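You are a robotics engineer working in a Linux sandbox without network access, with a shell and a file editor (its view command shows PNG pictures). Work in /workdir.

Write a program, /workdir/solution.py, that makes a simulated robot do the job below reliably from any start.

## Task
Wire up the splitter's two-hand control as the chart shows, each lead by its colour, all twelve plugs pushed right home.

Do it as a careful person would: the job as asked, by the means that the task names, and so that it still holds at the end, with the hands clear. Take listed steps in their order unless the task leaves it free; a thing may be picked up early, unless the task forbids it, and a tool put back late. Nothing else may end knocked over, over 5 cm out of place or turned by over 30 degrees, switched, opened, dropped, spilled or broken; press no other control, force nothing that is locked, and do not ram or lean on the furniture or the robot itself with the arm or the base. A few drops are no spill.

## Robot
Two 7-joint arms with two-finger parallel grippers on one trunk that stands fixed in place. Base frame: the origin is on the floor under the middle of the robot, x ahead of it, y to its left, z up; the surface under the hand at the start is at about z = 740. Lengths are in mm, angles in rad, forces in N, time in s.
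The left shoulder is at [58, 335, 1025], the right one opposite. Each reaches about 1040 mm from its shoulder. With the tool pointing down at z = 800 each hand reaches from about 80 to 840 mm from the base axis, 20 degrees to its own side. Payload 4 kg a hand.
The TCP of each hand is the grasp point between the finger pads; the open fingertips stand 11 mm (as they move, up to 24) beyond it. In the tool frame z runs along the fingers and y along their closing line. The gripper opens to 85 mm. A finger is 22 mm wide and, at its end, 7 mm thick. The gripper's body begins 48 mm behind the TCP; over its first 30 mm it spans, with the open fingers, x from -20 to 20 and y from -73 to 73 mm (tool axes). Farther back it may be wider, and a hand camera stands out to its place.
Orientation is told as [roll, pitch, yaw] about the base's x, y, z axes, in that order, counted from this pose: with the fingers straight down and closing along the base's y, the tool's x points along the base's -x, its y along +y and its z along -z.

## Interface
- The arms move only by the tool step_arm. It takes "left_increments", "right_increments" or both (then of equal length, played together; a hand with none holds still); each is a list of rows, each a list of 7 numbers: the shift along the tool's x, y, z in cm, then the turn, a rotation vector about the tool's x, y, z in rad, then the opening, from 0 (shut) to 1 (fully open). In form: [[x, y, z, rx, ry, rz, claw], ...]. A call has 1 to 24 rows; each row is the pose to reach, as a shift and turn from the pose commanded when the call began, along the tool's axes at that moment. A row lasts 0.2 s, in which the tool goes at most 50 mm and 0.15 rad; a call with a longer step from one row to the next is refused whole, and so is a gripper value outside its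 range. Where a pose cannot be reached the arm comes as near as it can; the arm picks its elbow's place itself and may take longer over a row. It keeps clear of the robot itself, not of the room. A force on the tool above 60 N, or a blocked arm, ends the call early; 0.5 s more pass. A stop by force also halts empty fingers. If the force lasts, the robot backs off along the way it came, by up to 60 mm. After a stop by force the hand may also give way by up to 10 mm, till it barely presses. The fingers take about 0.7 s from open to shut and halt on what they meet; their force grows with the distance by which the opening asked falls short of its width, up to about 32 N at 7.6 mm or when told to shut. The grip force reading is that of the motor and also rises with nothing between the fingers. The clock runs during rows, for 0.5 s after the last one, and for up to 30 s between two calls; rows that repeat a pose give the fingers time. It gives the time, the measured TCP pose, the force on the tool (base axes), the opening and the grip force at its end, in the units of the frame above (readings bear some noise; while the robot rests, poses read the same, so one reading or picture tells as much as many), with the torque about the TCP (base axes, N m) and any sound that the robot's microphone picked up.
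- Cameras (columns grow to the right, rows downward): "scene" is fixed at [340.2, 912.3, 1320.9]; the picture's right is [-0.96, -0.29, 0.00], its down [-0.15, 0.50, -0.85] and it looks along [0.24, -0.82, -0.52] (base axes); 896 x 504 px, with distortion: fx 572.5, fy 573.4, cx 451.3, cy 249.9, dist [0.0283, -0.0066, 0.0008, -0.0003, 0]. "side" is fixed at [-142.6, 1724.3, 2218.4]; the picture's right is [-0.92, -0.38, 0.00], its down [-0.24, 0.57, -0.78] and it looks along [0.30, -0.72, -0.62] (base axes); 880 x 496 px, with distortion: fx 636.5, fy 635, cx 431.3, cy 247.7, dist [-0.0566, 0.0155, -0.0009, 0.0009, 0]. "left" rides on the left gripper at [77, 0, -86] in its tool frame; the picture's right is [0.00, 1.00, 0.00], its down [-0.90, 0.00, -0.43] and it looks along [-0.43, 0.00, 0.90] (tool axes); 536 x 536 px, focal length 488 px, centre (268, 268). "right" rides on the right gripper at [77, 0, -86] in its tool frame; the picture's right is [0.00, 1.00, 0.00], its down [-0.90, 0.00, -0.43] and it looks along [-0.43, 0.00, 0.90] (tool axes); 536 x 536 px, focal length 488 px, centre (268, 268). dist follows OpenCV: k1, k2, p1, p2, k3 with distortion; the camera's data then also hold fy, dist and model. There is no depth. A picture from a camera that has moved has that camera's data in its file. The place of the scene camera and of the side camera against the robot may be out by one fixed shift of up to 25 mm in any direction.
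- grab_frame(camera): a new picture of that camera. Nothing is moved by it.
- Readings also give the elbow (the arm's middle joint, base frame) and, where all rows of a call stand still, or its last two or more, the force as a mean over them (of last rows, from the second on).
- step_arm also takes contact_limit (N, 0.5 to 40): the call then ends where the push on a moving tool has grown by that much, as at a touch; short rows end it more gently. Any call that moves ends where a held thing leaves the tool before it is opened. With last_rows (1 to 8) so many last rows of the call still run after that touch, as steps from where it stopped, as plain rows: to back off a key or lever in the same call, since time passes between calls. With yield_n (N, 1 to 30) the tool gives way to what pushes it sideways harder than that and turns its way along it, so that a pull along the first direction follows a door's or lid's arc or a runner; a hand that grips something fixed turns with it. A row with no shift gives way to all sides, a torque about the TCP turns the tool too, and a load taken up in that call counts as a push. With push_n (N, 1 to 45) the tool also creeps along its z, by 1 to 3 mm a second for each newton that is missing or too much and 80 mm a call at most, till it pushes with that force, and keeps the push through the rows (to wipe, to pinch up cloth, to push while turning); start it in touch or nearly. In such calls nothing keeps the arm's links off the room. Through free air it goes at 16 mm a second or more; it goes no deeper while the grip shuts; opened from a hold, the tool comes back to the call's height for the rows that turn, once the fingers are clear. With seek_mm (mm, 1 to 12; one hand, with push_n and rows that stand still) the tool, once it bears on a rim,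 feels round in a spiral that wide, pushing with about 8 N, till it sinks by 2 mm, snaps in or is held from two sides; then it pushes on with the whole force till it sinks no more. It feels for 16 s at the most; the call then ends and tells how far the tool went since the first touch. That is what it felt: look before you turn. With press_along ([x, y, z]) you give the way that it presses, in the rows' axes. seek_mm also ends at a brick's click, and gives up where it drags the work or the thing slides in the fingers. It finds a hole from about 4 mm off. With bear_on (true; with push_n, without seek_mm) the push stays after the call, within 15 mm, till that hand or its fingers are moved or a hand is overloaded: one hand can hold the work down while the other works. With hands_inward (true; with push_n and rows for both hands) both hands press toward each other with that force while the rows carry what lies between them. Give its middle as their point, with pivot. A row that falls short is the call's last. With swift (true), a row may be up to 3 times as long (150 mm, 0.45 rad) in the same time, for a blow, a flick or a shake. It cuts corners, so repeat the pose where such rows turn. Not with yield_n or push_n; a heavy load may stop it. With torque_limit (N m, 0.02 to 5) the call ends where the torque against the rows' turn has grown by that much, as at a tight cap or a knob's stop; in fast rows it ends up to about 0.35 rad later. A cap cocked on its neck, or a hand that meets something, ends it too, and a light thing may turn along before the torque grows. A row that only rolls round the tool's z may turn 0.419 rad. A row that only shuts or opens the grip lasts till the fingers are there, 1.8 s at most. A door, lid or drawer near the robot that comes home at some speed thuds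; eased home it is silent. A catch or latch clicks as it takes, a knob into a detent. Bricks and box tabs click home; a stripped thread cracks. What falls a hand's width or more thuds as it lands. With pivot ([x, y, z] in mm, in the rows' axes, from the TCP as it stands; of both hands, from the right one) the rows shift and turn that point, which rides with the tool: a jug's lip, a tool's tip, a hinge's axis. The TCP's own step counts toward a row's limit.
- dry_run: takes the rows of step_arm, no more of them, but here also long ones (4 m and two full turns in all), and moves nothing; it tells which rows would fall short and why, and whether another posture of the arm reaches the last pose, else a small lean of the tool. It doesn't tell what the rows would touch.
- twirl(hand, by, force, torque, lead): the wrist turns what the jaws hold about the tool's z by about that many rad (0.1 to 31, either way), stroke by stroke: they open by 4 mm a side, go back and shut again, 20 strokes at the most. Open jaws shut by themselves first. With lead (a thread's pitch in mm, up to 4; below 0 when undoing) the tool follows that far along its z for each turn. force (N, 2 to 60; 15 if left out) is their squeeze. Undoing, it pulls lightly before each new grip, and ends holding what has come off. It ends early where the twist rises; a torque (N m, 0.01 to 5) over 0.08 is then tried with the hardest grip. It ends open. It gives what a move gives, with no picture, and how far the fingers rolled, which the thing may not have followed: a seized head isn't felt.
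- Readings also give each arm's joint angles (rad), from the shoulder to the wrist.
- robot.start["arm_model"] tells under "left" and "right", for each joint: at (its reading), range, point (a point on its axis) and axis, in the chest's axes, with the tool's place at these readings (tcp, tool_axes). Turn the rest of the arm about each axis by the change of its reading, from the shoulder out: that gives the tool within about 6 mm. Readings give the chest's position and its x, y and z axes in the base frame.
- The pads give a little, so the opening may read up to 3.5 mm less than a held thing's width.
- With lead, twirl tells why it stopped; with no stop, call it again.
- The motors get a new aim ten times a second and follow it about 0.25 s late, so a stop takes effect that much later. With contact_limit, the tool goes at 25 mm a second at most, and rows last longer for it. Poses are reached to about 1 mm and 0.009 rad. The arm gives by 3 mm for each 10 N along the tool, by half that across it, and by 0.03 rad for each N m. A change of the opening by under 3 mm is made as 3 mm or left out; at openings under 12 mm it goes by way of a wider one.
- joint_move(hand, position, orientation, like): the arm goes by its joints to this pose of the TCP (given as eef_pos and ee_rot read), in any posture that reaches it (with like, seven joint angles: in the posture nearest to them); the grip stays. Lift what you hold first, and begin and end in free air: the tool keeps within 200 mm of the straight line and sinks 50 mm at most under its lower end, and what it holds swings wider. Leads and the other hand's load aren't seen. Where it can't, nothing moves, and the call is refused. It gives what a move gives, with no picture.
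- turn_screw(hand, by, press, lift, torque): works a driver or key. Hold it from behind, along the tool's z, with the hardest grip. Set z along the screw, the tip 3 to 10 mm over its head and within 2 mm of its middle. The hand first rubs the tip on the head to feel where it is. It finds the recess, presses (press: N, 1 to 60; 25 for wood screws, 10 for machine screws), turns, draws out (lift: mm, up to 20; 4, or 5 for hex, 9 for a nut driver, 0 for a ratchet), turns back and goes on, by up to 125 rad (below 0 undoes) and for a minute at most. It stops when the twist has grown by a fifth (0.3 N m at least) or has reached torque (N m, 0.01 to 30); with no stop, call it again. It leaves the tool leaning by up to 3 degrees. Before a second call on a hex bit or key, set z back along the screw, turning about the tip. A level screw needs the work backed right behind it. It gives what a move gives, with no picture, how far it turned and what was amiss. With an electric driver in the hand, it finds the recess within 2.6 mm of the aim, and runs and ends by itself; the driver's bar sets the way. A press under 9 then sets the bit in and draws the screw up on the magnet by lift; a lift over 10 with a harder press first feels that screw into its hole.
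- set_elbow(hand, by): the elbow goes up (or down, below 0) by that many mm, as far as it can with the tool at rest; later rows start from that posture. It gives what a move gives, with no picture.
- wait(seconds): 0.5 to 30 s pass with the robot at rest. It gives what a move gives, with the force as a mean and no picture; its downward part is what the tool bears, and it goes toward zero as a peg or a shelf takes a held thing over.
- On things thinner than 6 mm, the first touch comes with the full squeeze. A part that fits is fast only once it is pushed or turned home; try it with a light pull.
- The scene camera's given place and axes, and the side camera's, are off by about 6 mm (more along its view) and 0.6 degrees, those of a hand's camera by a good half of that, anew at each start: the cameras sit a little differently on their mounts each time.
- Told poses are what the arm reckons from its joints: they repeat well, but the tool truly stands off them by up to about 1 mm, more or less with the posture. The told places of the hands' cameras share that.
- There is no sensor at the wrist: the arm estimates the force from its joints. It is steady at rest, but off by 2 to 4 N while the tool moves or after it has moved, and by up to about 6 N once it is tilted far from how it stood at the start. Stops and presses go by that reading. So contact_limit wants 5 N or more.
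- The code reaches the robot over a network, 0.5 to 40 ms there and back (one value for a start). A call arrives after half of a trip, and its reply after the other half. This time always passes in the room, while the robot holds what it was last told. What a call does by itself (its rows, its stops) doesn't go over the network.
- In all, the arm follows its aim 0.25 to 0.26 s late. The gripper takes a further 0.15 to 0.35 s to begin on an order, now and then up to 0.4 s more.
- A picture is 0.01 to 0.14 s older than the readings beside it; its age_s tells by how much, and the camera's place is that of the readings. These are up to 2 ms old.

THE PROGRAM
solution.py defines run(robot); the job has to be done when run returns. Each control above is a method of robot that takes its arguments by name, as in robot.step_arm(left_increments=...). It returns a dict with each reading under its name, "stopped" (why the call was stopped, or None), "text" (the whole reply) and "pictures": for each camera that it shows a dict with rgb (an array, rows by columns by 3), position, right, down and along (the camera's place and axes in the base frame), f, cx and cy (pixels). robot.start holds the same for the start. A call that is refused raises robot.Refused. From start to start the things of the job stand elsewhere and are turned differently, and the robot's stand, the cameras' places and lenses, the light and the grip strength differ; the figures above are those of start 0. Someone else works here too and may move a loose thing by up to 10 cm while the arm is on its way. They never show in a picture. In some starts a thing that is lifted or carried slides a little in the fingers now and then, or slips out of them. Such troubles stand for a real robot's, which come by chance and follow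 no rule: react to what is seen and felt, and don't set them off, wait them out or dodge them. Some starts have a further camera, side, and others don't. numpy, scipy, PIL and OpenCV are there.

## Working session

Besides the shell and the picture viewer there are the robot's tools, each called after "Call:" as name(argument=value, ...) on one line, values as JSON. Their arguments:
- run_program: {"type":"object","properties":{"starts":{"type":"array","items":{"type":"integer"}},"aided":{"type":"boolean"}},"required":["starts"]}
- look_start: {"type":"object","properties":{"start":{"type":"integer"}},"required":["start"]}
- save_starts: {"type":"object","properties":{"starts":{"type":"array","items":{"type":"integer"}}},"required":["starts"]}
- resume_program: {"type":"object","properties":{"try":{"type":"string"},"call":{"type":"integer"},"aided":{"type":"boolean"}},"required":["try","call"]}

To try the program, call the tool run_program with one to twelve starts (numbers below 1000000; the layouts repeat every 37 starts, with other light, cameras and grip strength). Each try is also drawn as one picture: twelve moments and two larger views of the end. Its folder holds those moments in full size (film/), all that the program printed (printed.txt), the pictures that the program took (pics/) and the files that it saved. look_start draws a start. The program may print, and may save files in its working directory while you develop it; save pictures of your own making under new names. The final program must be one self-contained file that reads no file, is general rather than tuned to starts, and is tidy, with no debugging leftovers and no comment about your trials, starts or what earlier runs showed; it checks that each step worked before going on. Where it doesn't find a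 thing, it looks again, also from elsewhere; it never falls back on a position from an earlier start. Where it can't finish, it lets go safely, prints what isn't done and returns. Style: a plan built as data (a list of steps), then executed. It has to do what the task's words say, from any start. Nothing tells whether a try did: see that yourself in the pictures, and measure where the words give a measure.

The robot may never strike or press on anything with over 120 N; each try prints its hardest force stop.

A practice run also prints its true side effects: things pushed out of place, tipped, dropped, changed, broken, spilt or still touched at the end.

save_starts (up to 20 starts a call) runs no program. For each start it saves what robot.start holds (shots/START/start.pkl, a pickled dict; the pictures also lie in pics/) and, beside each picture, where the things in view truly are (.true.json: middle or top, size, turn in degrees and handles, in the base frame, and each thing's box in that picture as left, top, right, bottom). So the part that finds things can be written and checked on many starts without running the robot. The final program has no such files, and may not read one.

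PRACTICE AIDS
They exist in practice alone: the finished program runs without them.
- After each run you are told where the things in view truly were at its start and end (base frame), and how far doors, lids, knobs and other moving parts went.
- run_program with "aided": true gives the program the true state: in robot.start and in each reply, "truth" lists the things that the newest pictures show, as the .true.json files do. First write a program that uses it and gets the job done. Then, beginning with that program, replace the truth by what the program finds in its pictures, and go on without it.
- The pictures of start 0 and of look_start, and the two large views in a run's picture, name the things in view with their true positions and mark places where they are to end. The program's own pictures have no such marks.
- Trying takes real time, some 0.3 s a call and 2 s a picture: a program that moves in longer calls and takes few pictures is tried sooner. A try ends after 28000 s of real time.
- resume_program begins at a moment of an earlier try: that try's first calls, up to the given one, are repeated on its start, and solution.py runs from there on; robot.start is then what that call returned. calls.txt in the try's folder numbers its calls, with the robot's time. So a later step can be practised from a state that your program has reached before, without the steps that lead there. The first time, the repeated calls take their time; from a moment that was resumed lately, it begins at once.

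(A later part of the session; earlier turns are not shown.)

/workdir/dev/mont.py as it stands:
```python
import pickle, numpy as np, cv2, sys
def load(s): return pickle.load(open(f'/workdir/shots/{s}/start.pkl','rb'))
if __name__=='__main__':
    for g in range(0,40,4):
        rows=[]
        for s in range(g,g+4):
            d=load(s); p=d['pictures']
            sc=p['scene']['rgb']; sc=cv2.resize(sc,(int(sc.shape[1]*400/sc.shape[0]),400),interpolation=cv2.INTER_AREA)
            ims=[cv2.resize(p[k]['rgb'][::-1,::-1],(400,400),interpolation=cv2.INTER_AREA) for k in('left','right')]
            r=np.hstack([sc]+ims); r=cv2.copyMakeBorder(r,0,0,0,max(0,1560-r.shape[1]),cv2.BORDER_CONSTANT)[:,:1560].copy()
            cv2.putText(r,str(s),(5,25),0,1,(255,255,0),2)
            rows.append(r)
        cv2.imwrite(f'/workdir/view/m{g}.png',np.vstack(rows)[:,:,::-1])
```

View /workdir/view/m0.png

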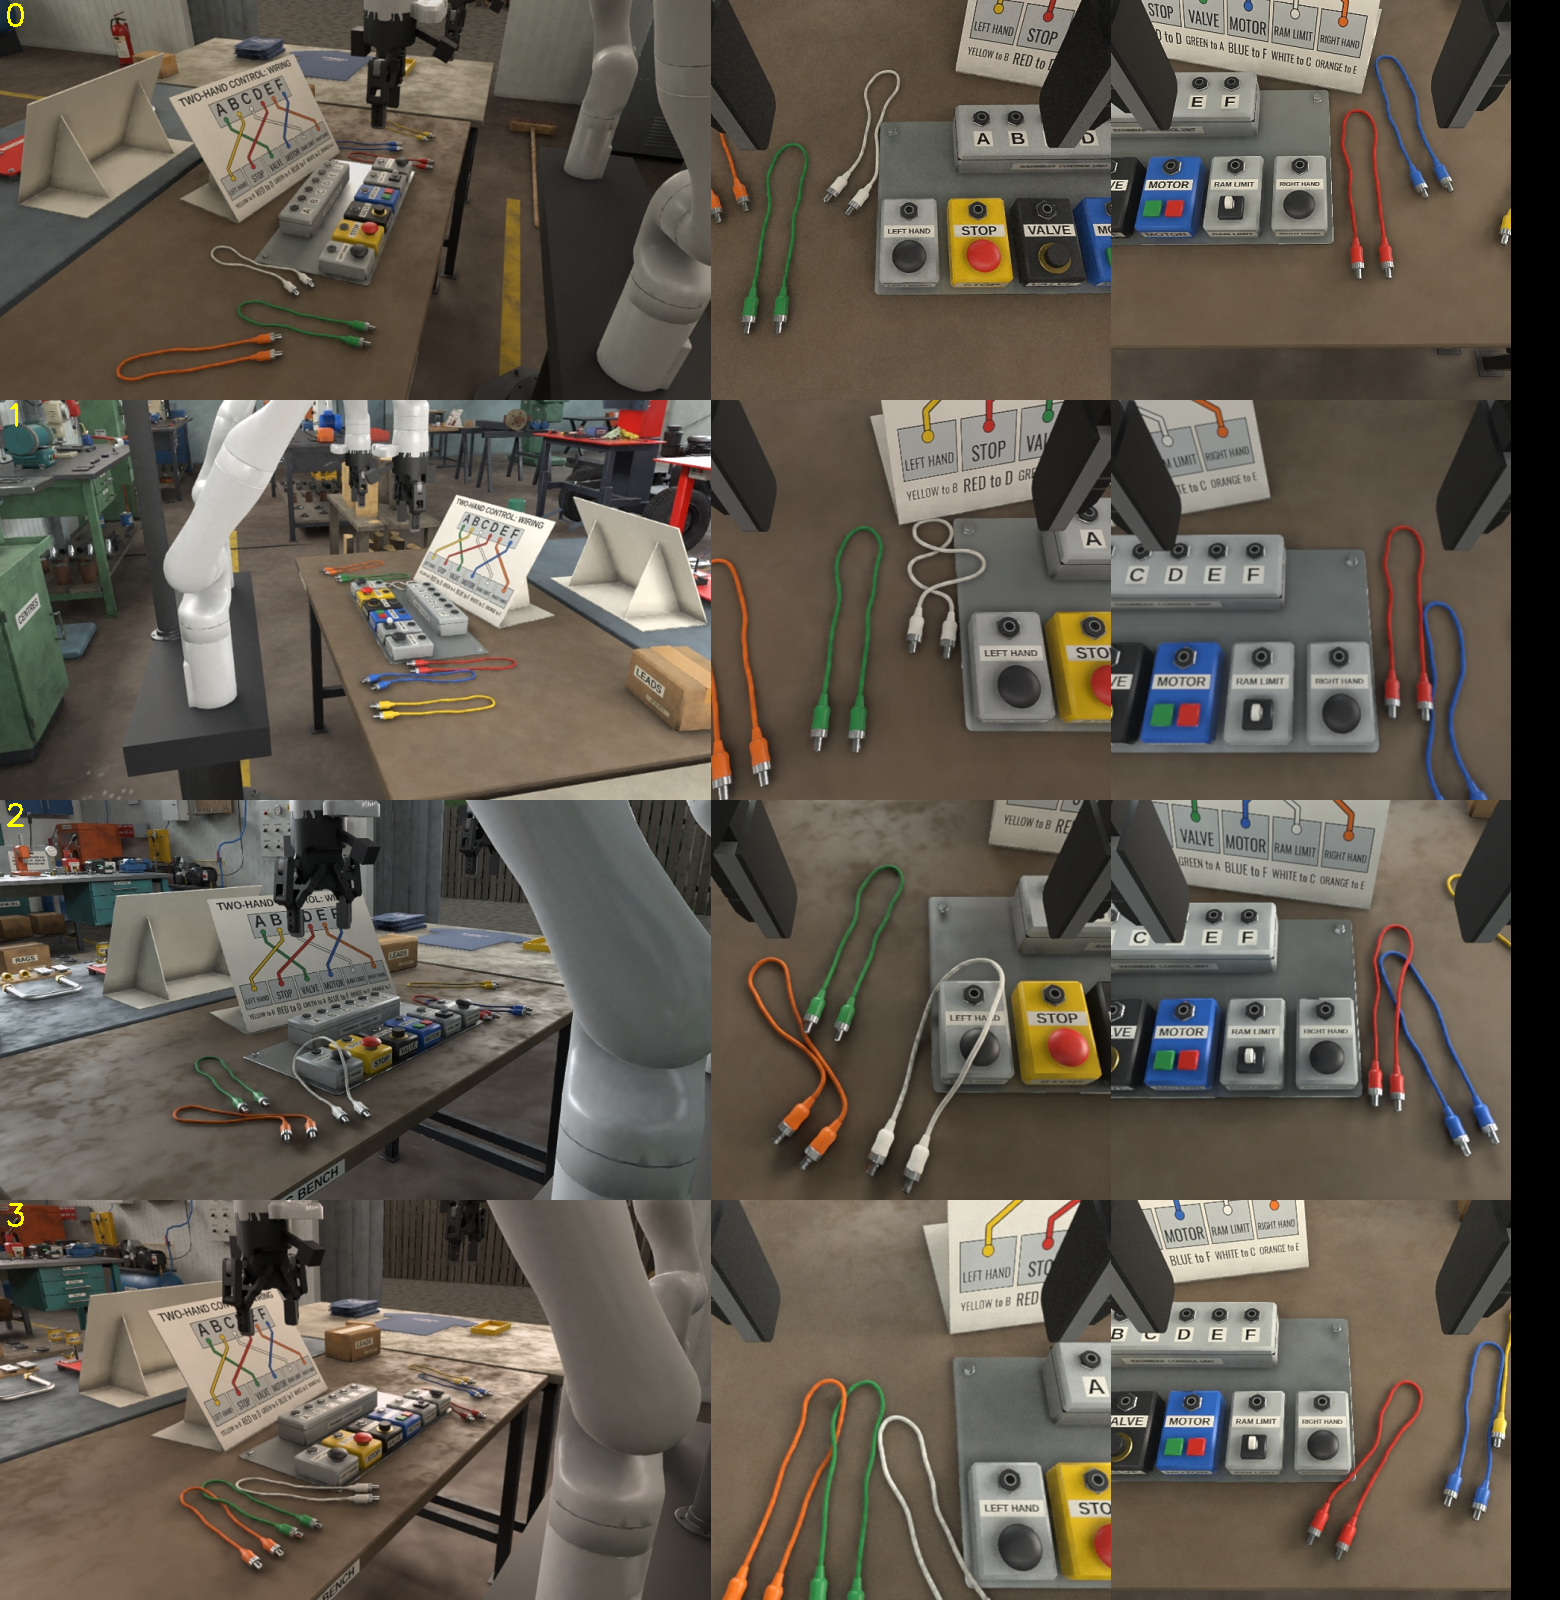

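View /workdir/view/m4.png

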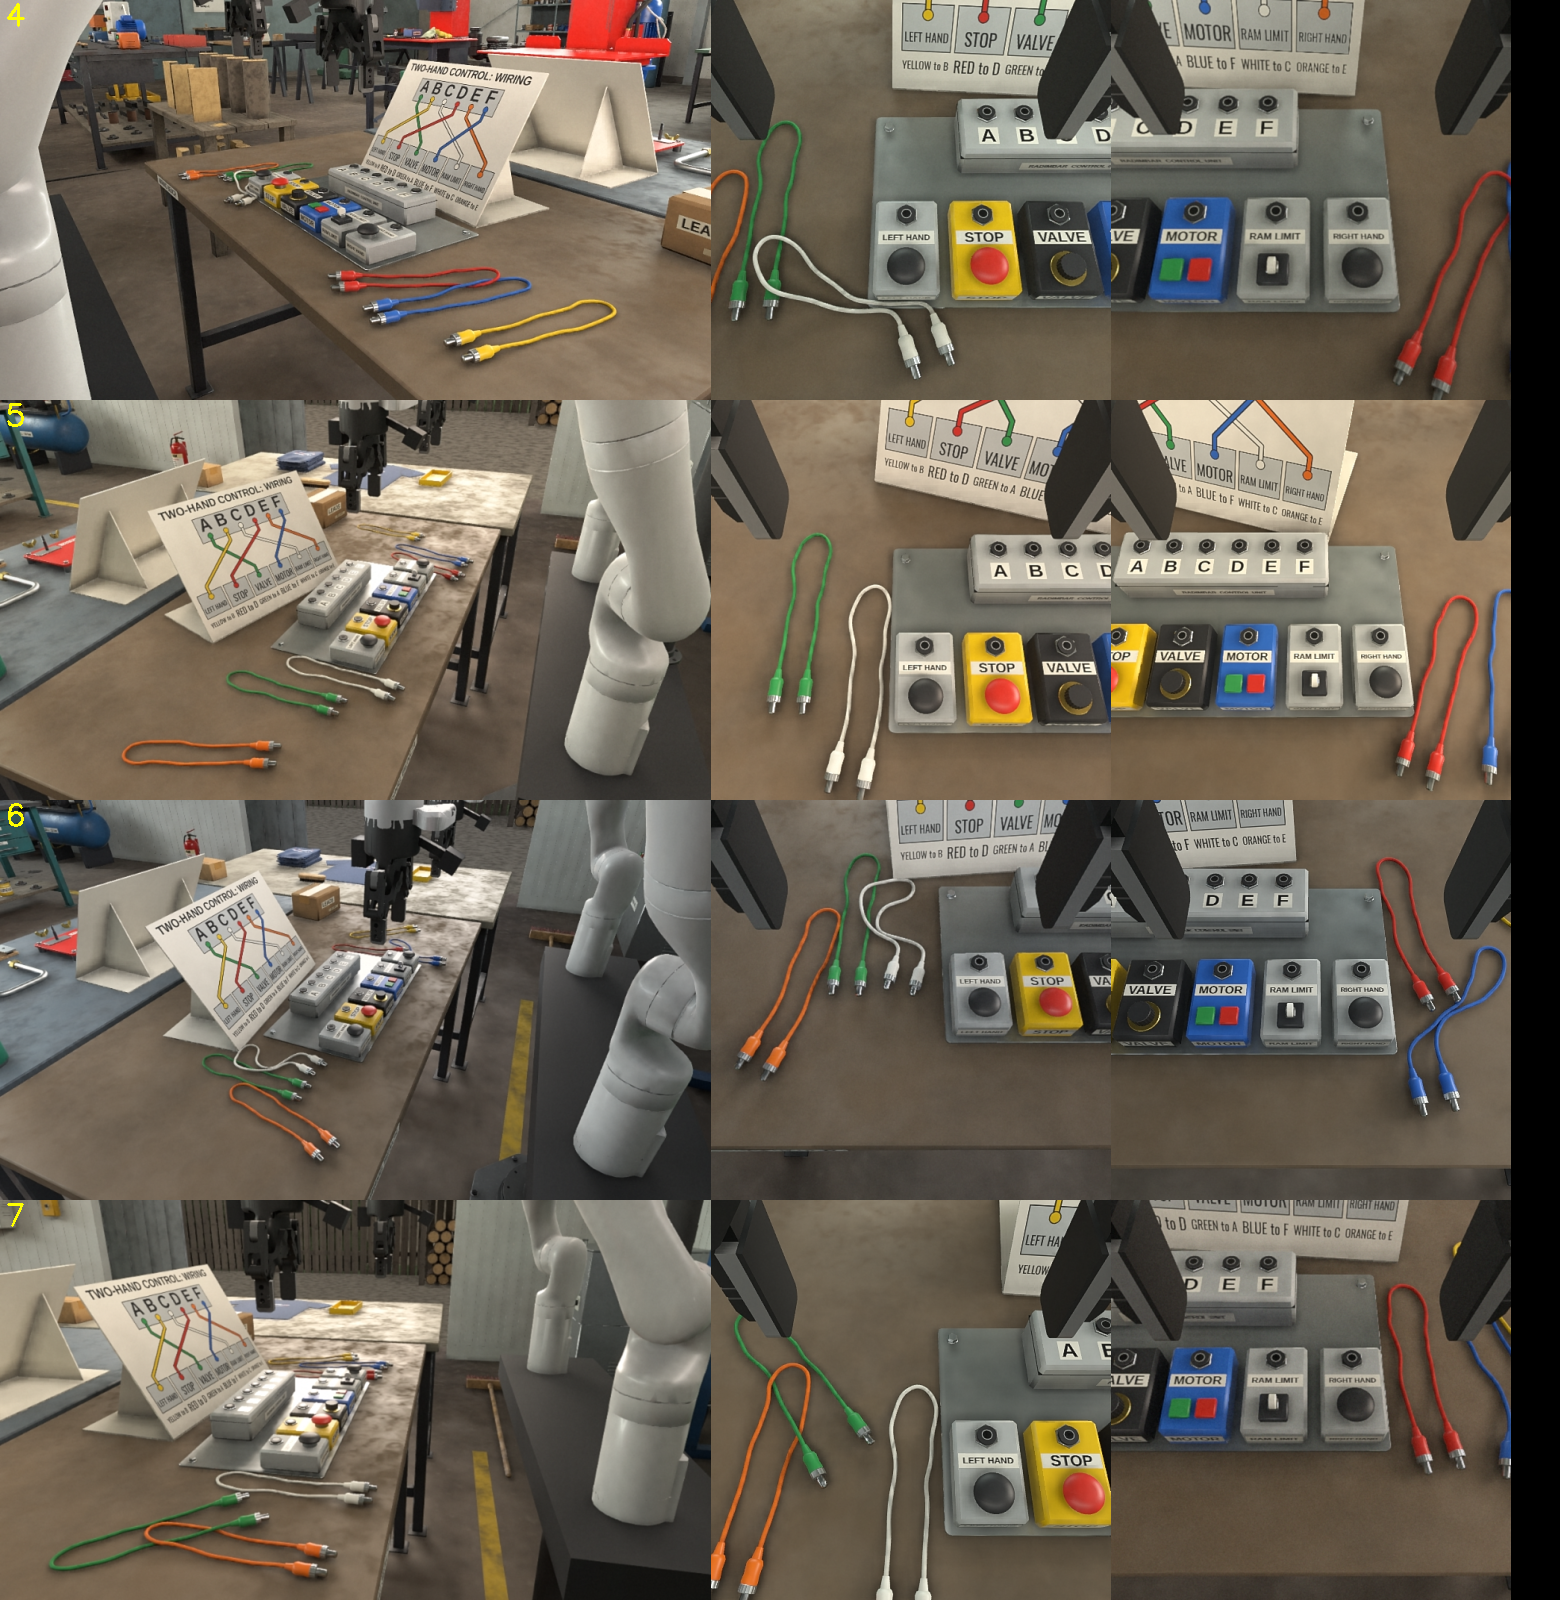

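```bash
cd /workdir; cat > dev/ortho.py <<'E'
import pickle, numpy as np, cv2, sys, json
from mont import load
def proj(c,P):
    P=np.asarray(P,float); d=P-np.array(c['position'])
    x=d@np.array(c['right']); y=d@np.array(c['down']); z=d@np.array(c['along'])
    x=x/z;y=y/z
    if 'dist' in c:
        k1,k2,p1,p2,k3=c['dist']; r=x*x+y*y; f=1+k1*r+k2*r*r+k3*r**3
        x,y=x*f+2*p1*x*y+p2*(r+2*x*x), y*f+p1*(r+2*y*y)+2*p2*x*y
    return np.stack([c['cx']+c['f']*x,c['cy']+c.get('fy',c['f'])*y],-1)
if __name__=='__main__':
    ims=[]
    for s in range(8,38):
        d=load(s); c=d['pictures']['scene']
        u=proj(c,[700,0,800]).astype(int)
        im=cv2.copyMakeBorder(c['rgb'],300,300,300,300,cv2.BORDER_CONSTANT)
        k=c['f']/np.linalg.norm(c['position']-np.array([700,0,800]))
        w=int(k*420); h=int(w*0.75)
        cr=im[u[1]+300-int(h*0.8):u[1]+300+int(h*1.0),u[0]+300-int(w*.9):u[0]+300+int(w*.9)]
        cr=cv2.resize(cr,(390,293),interpolation=cv2.INTER_AREA); cv2.putText(cr,str(s),(5,25),0,1,(255,255,0),2)
        ims.append(cr)
    ims+= [ims[0]*0]*2
    cv2.imwrite('/workdir/view/a.png',np.vstack([np.hstack(ims[i:i+4]) for i in range(0,16,4)])[:,:,::-1])
    cv2.imwrite('/workdir/view/b.png',np.vstack([np.hstack(ims[i:i+4]) for i in range(16,32,4)])[:,:,::-1])
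E
cd dev; python3 ortho.py; cd ..; python3 -c "
import json,glob,numpy as np
for s in range(37):
    P={}
    for f in glob.glob(f'shots/{s}/pics/*.true.json'):
        for x in json.load(open(f))['things']:
            if 'plug' in x['name']: P[(x['name'][0],tuple(int(v) for v in x['centre']))]=(int(x['yaw']),x['tilt'])
    print(s,' '.join(f'{k[0]}{k[1][0]},{k[1][1]}'+(f',z{k[1][2]}' if k[1][2]>748 else '')+f'/{v[0]+90}'+('' if v[1]==90 else f't{v[1]}') for k,v in sorted(P.items())))
"
```

```text
0 g479,386/1 g479,420/1 o604,487/26 o620,457/26 r476,-246/1 r476,-212/1 w612,308/-33 w630,337/-33 y499,-427/-26 y514,-397/-26
1 g451,283/-2 g453,317/-2 o413,399/19 o424,367/19 r499,-336/-5 r502,-302/-5 w536,197/-9 w542,230/-9 y379,-483/-3 y381,-449/-3
2 g569,275/-15 g578,308/-15 o448,287/-37 o469,314/-37 r503,-323/-4 r509,-299/-6 w432,201/-23 w446,232/-23 y618,-545/33 y636,-574/33
3 g428,331/-2 g437,364/1 o432,405/-12 o437,438/-14 r382,-220/-26 r397,-190/-26 w396,233/33 w415,205/33 y498,-450/-20 y510,-418/-20
4 g507,366/1 g508,332/1 o433,403/-5 o436,437/-5 r442,-267/-26 r455,-237/-31 w454,192/19 w465,160/19 y478,-482/-9 y483,-449/-9
5 g489,381/-1 g489,415/-1 o531,554/19 o542,522/19 r392,-200/-23 r406,-169/-23 w404,307/-12 w411,340/-12 y571,-432/-11 y577,-399/-11
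6 g580,390/-3 g581,423/-3 o473,482/-23 o486,513/-23 r570,-222/20 r581,-254/20 w579,318/-15 w588,351/-15 y586,-416/34 y604,-444/34
7 g561,466/31t89 g605,423/37 o459,511/-9 o463,546/-5 r494,-165/9 r499,-198/9 w433,357/-3 w435,391/-3 y578,-316/18 y589,-348/18
8 g450,384/0 g450,418/0 o422,531/19 o433,499/19 r549,-224/35 r568,-252/35 w478,300/16 w481,334/17 y498,-361/18 y509,-393/18
9 g452,316/0 g454,289/-2 o515,409/-23 o528,440/-23 r517,-298/29 r534,-326/29 w422,210/22 w431,183/28 y480,-494/6t89 y491,-539/17t89
10 g546,279/5 g549,245/5 o561,362/20 o573,330/20 r517,-377/15 r526,-410/15 w389,158/11 w396,124/11 y500,-543/27 y515,-574/27
11 g530,427/-12 g537,460/-12 o454,563/-23 o467,595/-23 r440,-193/-25 r454,-162/-25 w411,393/34 w429,364/34 y514,-374/0 y514,-340/0
12 g450,334/0 g450,368/0 o515,493/20 o526,461/20 r541,-277/-27 r557,-247/-27t91 w376,245/-2 w377,279/-2 y561,-475/17 y571,-507/17
13 g499,346/2t88 g510,299/8 o406,324/19 o419,292/16 r388,-335/-15 r396,-302/-15 w572,214/14 w573,250/9 y523,-456/8 y525,-499/12t91
14 g533,356/17 g543,324/17 o497,453/9 o502,419/9 r539,-283/-27 r555,-253/-27 w407,261/3 w409,227/3 y537,-478/-18 y547,-445/-18
15 g611,298/-3 g613,332/-3 o531,401/-7 o535,434/-7 r355,-312/48t51 r458,-224/28 w608,208/-17 w618,241/-17 y502,-531/-34 y521,-502/-34
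16 g472,282/-3 g474,316/-3 o547,385/-1 o548,419/-1 r530,-297/25 r545,-327/25 w574,228/-26 w589,258/-26 y525,-479/184 y535,-515/208t93
17 g532,374/14 g540,341/14 o412,298/-2 o413,332/-2 r404,-162/33 r422,-190/32 w511,263/-5 w514,297/-5 y532,-454/30 y549,-483/30
18 g528,361/7 g532,341/6 o462,392/-3 o463,426/-3 r384,-218/8 r389,-252/8 w397,226/-5 w400,260/-5 y536,-501/-36 y555,-473/-36
19 g585,412/4 g587,378/4 o474,412/-12 o482,445/-12 r433,-108/35 r453,-136/35 w448,285/24 w462,254/24 y451,-356/2 y452,-390/2
20 g592,286/2 g593,318/-4 o557,392/-21 o568,421/-24 r575,-296/16 r584,-329/16 w457,237/38 w478,211/38 y598,-496/34 y617,-524/34
21 g530,340/-1 g530,374/-1 o395,319/-22 o407,351/-22 r391,-206/25t89 r408,-180/35 w381,185/-33 w399,214/-33 y502,-507/-14 y510,-474/-14
22 g522,371/-11 g529,404/-11 o455,519/30 o472,490/30 r406,-131/-12 r413,-98/-12 w433,307/-38 w454,334/-38 y402,-405/-20 y414,-373/-20
23 g506,353/-1 g507,387/-1 o438,489/32 o456,460/32 r439,-253/-16 r442,-288/-20 w398,206/-4 w401,240/-4 y409,-431/25 y428,-463/28
24 g522,348/-12 g529,381/-12 o416,295/-16 o425,328/-16 r541,-291/-12 r550,-260/-16 w552,252/-32 w570,281/-32 y535,-428/8 y536,-394/1
25 g503,366/14 g511,333/14 o569,459/18 o579,427/18 r433,-285/-25 r447,-254/-25 w376,232/3 w378,198/3 y435,-460/-28 y451,-430/-28
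26 g491,362/12 g493,335/11 o477,436/170 o484,458/157t92 r599,-268/-17 r603,-248/-17 w571,281/27 w587,257/28 y444,-454/-8 y448,-420/-8
27 g449,430/0 g449,464/0 o495,572/-6 o499,606/-6 r380,-213/-17 r387,-179/-11 w385,357/-13 w392,390/-13 y547,-364/-24 y561,-333/-24
28 g402,422/2 g403,388/2 o555,480/-12 o561,513/-12 r477,-246/-12 r482,-214/-13 w394,245/31 w412,216/31 y527,-372/-7 y531,-339/-6
29 g461,282/4 g463,315/-3 o475,433/14 o484,400/14 r538,-346/-6 r542,-312/-6 w378,254/4 w382,220/5 y465,-495/-39 y486,-468/-39
30 g534,309/-6 g541,350/-17 o480,455/-40 o502,483/-34 r440,-185/30 r457,-214/30 w578,288/7 w582,254/7 y559,-506/-16 y568,-474/-16
31 g420,336/-1 g420,370/-1 o494,437/-25 o508,468/-25 r431,-240/9 r436,-273/9 w377,215/-8 w381,249/-8 y514,-469/14 y522,-502/14
32 g421,167/-2 g422,201/-2 o457,374/9 o463,341/9 r430,-330/-5 r433,-296/-5 w453,279/9 w458,245/9 y566,-501/-17 y575,-469/-17
33 g577,378/-3 g579,412/-3 o440,453/-30 o458,482/-30 r610,-229/-22 r623,-198/-22 w456,325/30 w473,295/30 y550,-458/5 y556,-441/9t88
34 g530,301/-30 g540,312/-33 o414,398/-25 o429,429/-25 r515,-345/-23 r528,-314/-24 w464,230/3 w471,204/8 y447,-511/37 y468,-538/38
35 g528,443/174 g533,412/195t94 o559,535/-22 o573,567/-22 r600,-193/-35 r606,-156/-26t89 w435,326/6 w439,292/6 y613,-304/12 y615,-336/11
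36 g527,338/-17 g537,371/-17 o448,481/24 o462,450/24 r536,-302/1 r536,-268/1 w553,253/-19 w564,285/-19 y492,-444/-10 y499,-410/-10
```

View /workdir/view/a.png

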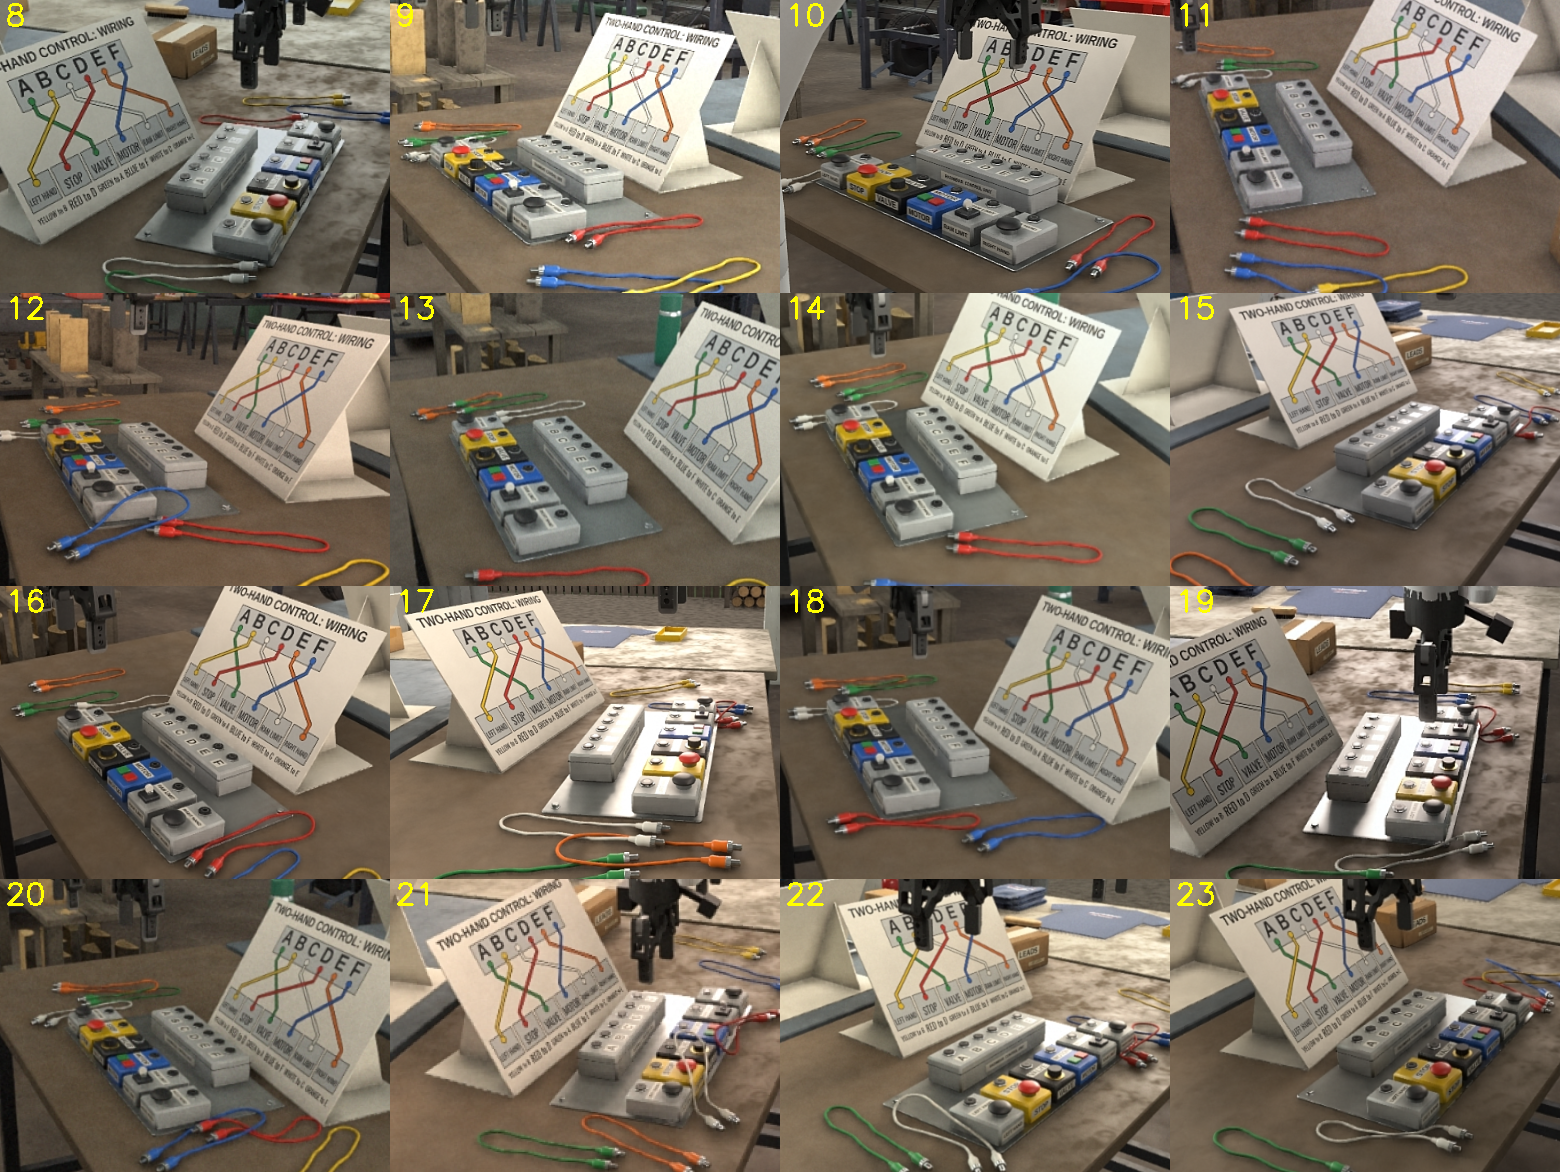

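View /workdir/view/b.png

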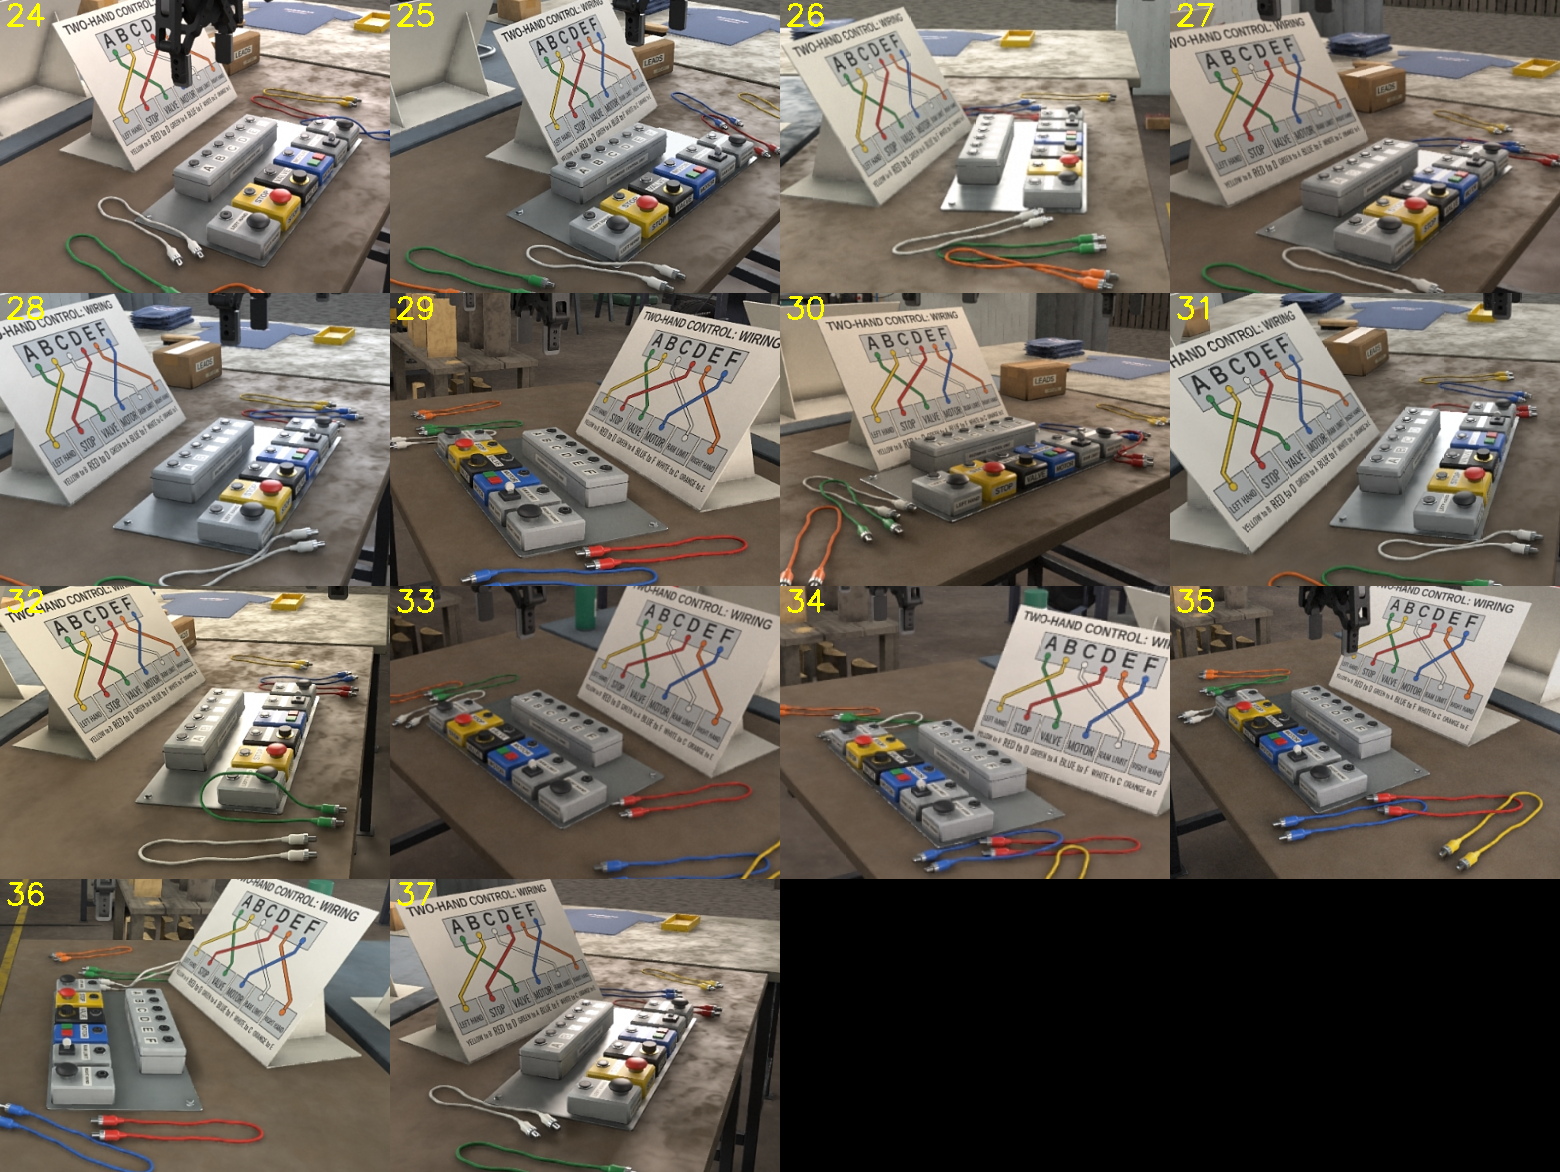

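```bash
cd /workdir; cat > dev/base0.py <<'E'
import pickle, time
import numpy as np, cv2
from scipy.spatial.transform import Rotation as Rot
R0=np.diag([-1.,1.,-1.])
def unit(v):
    v=np.asarray(v,float); return v/np.linalg.norm(v)
def rpy(r,p,y): return Rot.from_euler('xyz',[r,p,y]).as_matrix()@R0
class B:
    def __init__(s,robot):
        s.r=robot; s.st=dict(robot.start); s.claw={h:min(1,s.st[h+'_opening']/85) for h in('left','right')}; s.n=0; s.log=[]
    def upd(s,o):
        s.st.update(o); return o
    def pose(s,h): return np.array(s.st[h+'_eef_pos'],float), rpy(*s.st[h+'_ee_rot'])
    def rows(s,h,p,R,claw,v=40,w=.12):
        p0,Q=s.pose(h); d=Q.T@(np.asarray(p,float)-p0); rv=Rot.from_matrix(Q.T@R).as_rotvec()
        n=int(max(1,np.ceil(np.linalg.norm(d)/v),np.ceil(np.linalg.norm(rv)/w)))
        return [list(d*k/n/10)+list(rv*k/n)+[claw] for k in range(1,n+1)]
    def move(s,h,p=None,R=None,claw=None,v=40,w=.12,hold=0,**kw):
        p0,Q=s.pose(h)
        p=p0 if p is None else p; R=Q if R is None else R
        if claw is not None: s.claw[h]=claw
        for _ in range(6):
            rows=s.rows(h,p,R,s.claw[h],v,w); rows+= [rows[-1]]*hold
            t=time.time()
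            o=s.upd(s.r.step_arm(**{h+'_increments':[[float(x) for x in r] for r in rows[:24]]},**kw))
            if len(rows)<=24 or o['stopped']: break
        q,Q=s.pose(h)
        print(f"move {h} t={o['time']:.1f} rt={time.time()-t:.1f} to {np.round(p,1)} err {np.round(q-p,1)} {np.linalg.norm(Rot.from_matrix(Q.T@R).as_rotvec()):.3f} F {o[h+'_wrist_force']} op {o[h+'_opening']} {o[h+'_finger_force']} stop {o['stopped']} pics {list(o.get('pictures',{}))}")
        return o
    def pic(s,c,name):
        t=time.time()
        o=s.r.grab_frame(camera=c); p=dict(o['pictures'][c]); 
        pickle.dump({'cam':p,'st':{k:v for k,v in s.st.items() if k not in('pictures',)},'truth':o.get('truth')},open(f'{name}.pkl','wb'))
        print('pic',name,round(time.time()-t,1))
        return p
E
cat dev/base0.py > solution.py; cat >> solution.py <<'E'
def run(robot):
    import os
    print(os.getcwd(), [m for m in dir(robot) if not m.startswith('_')])
    b=B(robot)
    o=b.move('left',[480,420,1050],rpy(0,0,0)); print(o['text']); print(o.keys())
    k=0
    for p,R in [([600,0,1000],rpy(0,0,0)),([600,-120,900],rpy(0,0,0)),([600,30,900],rpy(0,0,0)),([600,150,900],rpy(0,0,0)),([640,30,880],rpy(0,-.5,0)),([600,-100,860],rpy(0,-.5,0)),([580,-100,830],rpy(0,-.5,0)),([620,0,1000],rpy(0,-.6,0)),([520,-230,900],rpy(0,0.4,0)),([480,-230,800],rpy(0,0.4,0))]:
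        b.move('right',p,R); b.pic('right',f'v{k}'); k+=1
    b.pic('scene','sc')
E
```

```text
(no output)
```

Call:
run_program(starts=[0], aided=true)

```text
start 0: the program ran to its end; ended at 20 s after 22 calls; force stops 0; side effects: none; picture: runs/003_start0/film.png
truly, at the start (base frame, mm): green lead middle [605.0, 405.0, 743.0]; green plug middle [479.0, 420.0, 747.0], turned -89.0 degrees; green plug middle [479.0, 386.0, 747.0], turned -89.0 degrees; yellow lead middle [621.0, -466.0, 743.0]; yellow plug middle [514.0, -397.0, 747.0], turned -116.0 degrees; yellow plug middle [499.0, -427.0, 747.0], turned -116.0 degrees; white lead middle [740.0, 292.0, 743.0]; white plug middle [630.0, 337.0, 747.0], turned -123.0 degrees; white plug middle [612.0, 308.0, 747.0], turned -123.0 degrees; red lead middle [602.0, -226.0, 743.0]; red plug middle [476.0, -212.0, 747.0], turned -89.0 degrees; red plug middle [476.0, -246.0, 747.0], turned -89.0 degrees; orange lead middle [725.0, 529.0, 743.0]; orange plug middle [604.0, 487.0, 747.0], turned -64.0 degrees; orange plug middle [620.0, 457.0, 747.0], turned -64.0 degrees; blue lead middle [706.0, -290.0, 743.0]
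truly, at the end (base frame, mm): green lead middle [605.0, 405.0, 743.0]; green plug middle [479.0, 420.0, 747.0], turned -89.0 degrees; green plug middle [479.0, 386.0, 747.0], turned -89.0 degrees; yellow lead middle [621.0, -466.0, 743.0]; yellow plug middle [514.0, -397.0, 747.0], turned -116.0 degrees; yellow plug middle [499.0, -427.0, 747.0], turned -116.0 degrees; white lead middle [740.0, 292.0, 743.0]; white plug middle [630.0, 337.0, 747.0], turned -123.0 degrees; white plug middle [612.0, 308.0, 747.0], turned -123.0 degrees; red lead middle [602.0, -226.0, 743.0]; red plug middle [476.0, -212.0, 747.0], turned -89.0 degrees; red plug middle [476.0, -246.0, 747.0], turned -89.0 degrees; orange lead middle [725.0, 529.0, 743.0]; orange plug middle [604.0, 487.0, 747.0], turned -64.0 degrees; orange plug middle [620.0, 457.0, 747.0], turned -64.0 degrees; blue lead middle [706.0, -290.0, 743.0]
.3
left_eef_pos: [480.0, 418.9, 1049.6]
left_ee_rot: [0.0, -0.001, -0.002]
left_wrist_force: [1.1, -0.2, -0.4]
left_torque: [-0.08, 0.35, 0.0]
left_opening: 85.1
left_finger_force: 0.0
left_joint angles: [-0.78, 0.412, -0.85, 1.475, 0.311, 1.393, 3.06]
left_elbow: [170.9, 451.1, 1412.1]
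right_eef_pos: [432.1, -156.8, 1077.4]
right_ee_rot: [0.0, 0.001, 0.0]
right_wrist_force: [0.0, -0.2, -0.2]
right_torque: [0.05, -0.04, -0.02]
right_opening: 85.1
right_finger_force: 0.0
right_joint angles: [-0.086, 0.316, -0.721, 1.463, 0.208, 1.442, 2.505]
right_elbow: [185.0, -348.0, 1426.0]
left joints allow a turn about the tool's z of: [0.698, -6.283]
chest position: [-0.1, -0.1, 1024.7]
chest axes: [[1.0, 0.0, 0.0], [0.0, 1.0, 0.0], [0.0, 0.0, 1.0]]
dict_keys(['stopped', 'text', 'time', 'left_eef_pos', 'left_ee_rot', 'left_wrist_force', 'left_torque', 'left_opening', 'left_finger_force', 'left_joint angles', 'left_elbow', 'right_eef_pos', 'right_ee_rot', 'right_wrist_force', 'right_torque', 'right_opening', 'right_finger_force', 'right_joint angles', 'right_elbow', "left joints allow a turn about the tool's z of", 'chest position', 'chest axes', 'truth', 'pictures'])
move right t=4.2 rt=1.1 to [ 600    0 1000] err [ 0.6  0.7 -0.4] 0.004 F [0.1, -0.9, -0.9] op 85.1 0.1 stop None pics []
pic v0 0.5
move right t=5.6 rt=0.8 to [ 600 -120  900] err [-0.5 -0.2  0.5] 0.003 F [-0.4, -1.3, 0.3] op 85.1 0.1 stop None pics []
pic v1 0.6
move right t=6.9 rt=0.7 to [600  30 900] err [ 0.8 -0.7 -0.4] 0.004 F [0.8, -0.9, -0.8] op 85.1 0.0 stop None pics []
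pic v2 0.4
move right t=8.5 rt=1.0 to [600 150 900] err [ -1.9 -10.7  -0.6] 0.007 F [1.0, -0.3, -0.3] op 85.1 0.1 stop None pics []
pic v3 0.4
move right t=11.3 rt=1.4 to [640  30 880] err [-0.1  0.9  0.2] 0.006 F [1.5, -1.5, -0.9] op 85.1 0.1 stop None pics []
pic v4 0.7
move right t=12.7 rt=0.8 to [ 600 -100  860] err [-0.3 -0.4 -0.2] 0.008 F [1.9, -2.0, -1.4] op 85.1 0.1 stop None pics []
pic v5 0.4
move right t=14.2 rt=0.8 to [ 580 -100  830] err [ 0.7  0.  -0.2] 0.002 F [1.7, -1.2, -1.0] op 85.1 0.1 stop None pics []
pic v6 0.4
move right t=16.0 rt=1.0 to [ 620    0 1000] err [1.  0.2 0.7] 0.007 F [1.8, -2.5, -2.6] op 85.1 0.1 stop None pics []
pic v7 0.4
move right t=18.4 rt=1.4 to [ 520 -230  900] err [ 0.1  0.1 -1.1] 0.005 F [-0.7, 1.0, 0.2] op 85.1 0.2 stop None pics []
pic v8 0.7
move right t=19.5 rt=0.7 to [ 480 -230  800] err [-0.3  0.  -0.6] 0.005 F [0.3, 0.0, 0.6] op 85.1 0.1 stop None pics []
pic v9 0.4
pic sc 0.7
```

```bash
cd /workdir; ls . runs/003_start0 runs/003_start0/pics; head -5 runs/003_start0/printed.txt; head -5 runs/003_start0/calls.txt; cat > dev/tile.py <<'E'
import sys, cv2, numpy as np, pickle
def tile(ims,cols,out,size=None,names=None):
    r=[]
    for i,im in enumerate(ims):
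        im=np.ascontiguousarray(im)
        if size: im=cv2.resize(im,(size,int(size*im.shape[0]/im.shape[1])),interpolation=cv2.INTER_AREA if size<im.shape[1] else cv2.INTER_CUBIC)
        im=im.copy()
        if names: cv2.putText(im,str(names[i]),(4,16),0,.55,(0,255,255),1,cv2.LINE_AA)
        r.append(im)
    h=max(i.shape[0] for i in r); w=max(i.shape[1] for i in r)
    r=[cv2.copyMakeBorder(i,0,h-i.shape[0],0,w-i.shape[1],cv2.BORDER_CONSTANT) for i in r]
    while len(r)%cols: r.append(r[0]*0)
    cv2.imwrite(out,np.vstack([np.hstack(r[i:i+cols]) for i in range(0,len(r),cols)])[:,:,::-1])
if __name__=='__main__':
    cols=int(sys.argv[1]); size=int(sys.argv[2]); fs=sys.argv[3:]
    ims=[]
    for f in fs:
        if f.endswith('.pkl'): ims.append(pickle.load(open(f,'rb'))['cam']['rgb'])
        else: ims.append(cv2.imread(f)[:,:,::-1])
    tile(ims,cols,'/workdir/view/t.png',size,[f.split('/')[-1].split('.')[0] for f in fs])
E
python3 dev/tile.py 3 536 runs/003_start0/v{0,1,2,4,5,6,7,8,9}.pkl
```

```text
.:
dev
pics
runs
shots
solution.py
start0
view

runs/003_start0:
calls.txt
film
film.png
pics
printed.txt
sc.pkl
solution.py
v0.pkl
v1.pkl
v2.pkl
v3.pkl
v4.pkl
v5.pkl
v6.pkl
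v7.pkl
v8.pkl
v9.pkl

runs/003_start0/pics:
000_left.json
000_left.png
000_right.json
000_right.png
000_scene.json
000_scene.png
000_side.json
000_side.png
003_right.json
003_right.png
006_right.json
006_right.png
008_right.json
008_right.png
010_right.json
010_right.png
013_right.json
013_right.png
015_right.json
015_right.png
017_right.json
017_right.png
019_right.json
019_right.png
022_right.json
022_right.png
024_right.json
024_right.png
025_scene.json
025_scene.png
/workdir/runs/003_start0 ['Refused', 'start']
move left t=2.3 rt=1.2 to [ 480  420 1050] err [ 0.  -1.1 -0.4] 0.002 F [1.1, -0.2, -0.4] op 85.1 0.0 stop None pics []
time: 2.3
left_eef_pos: [480.0, 418.9, 1049.6]
left_ee_rot: [0.0, -0.001, -0.002]
1 2.3 s step_arm
2 4.2 s step_arm
3 4.2 s grab_frame
4 5.6 s step_arm
5 5.6 s grab_frame
```

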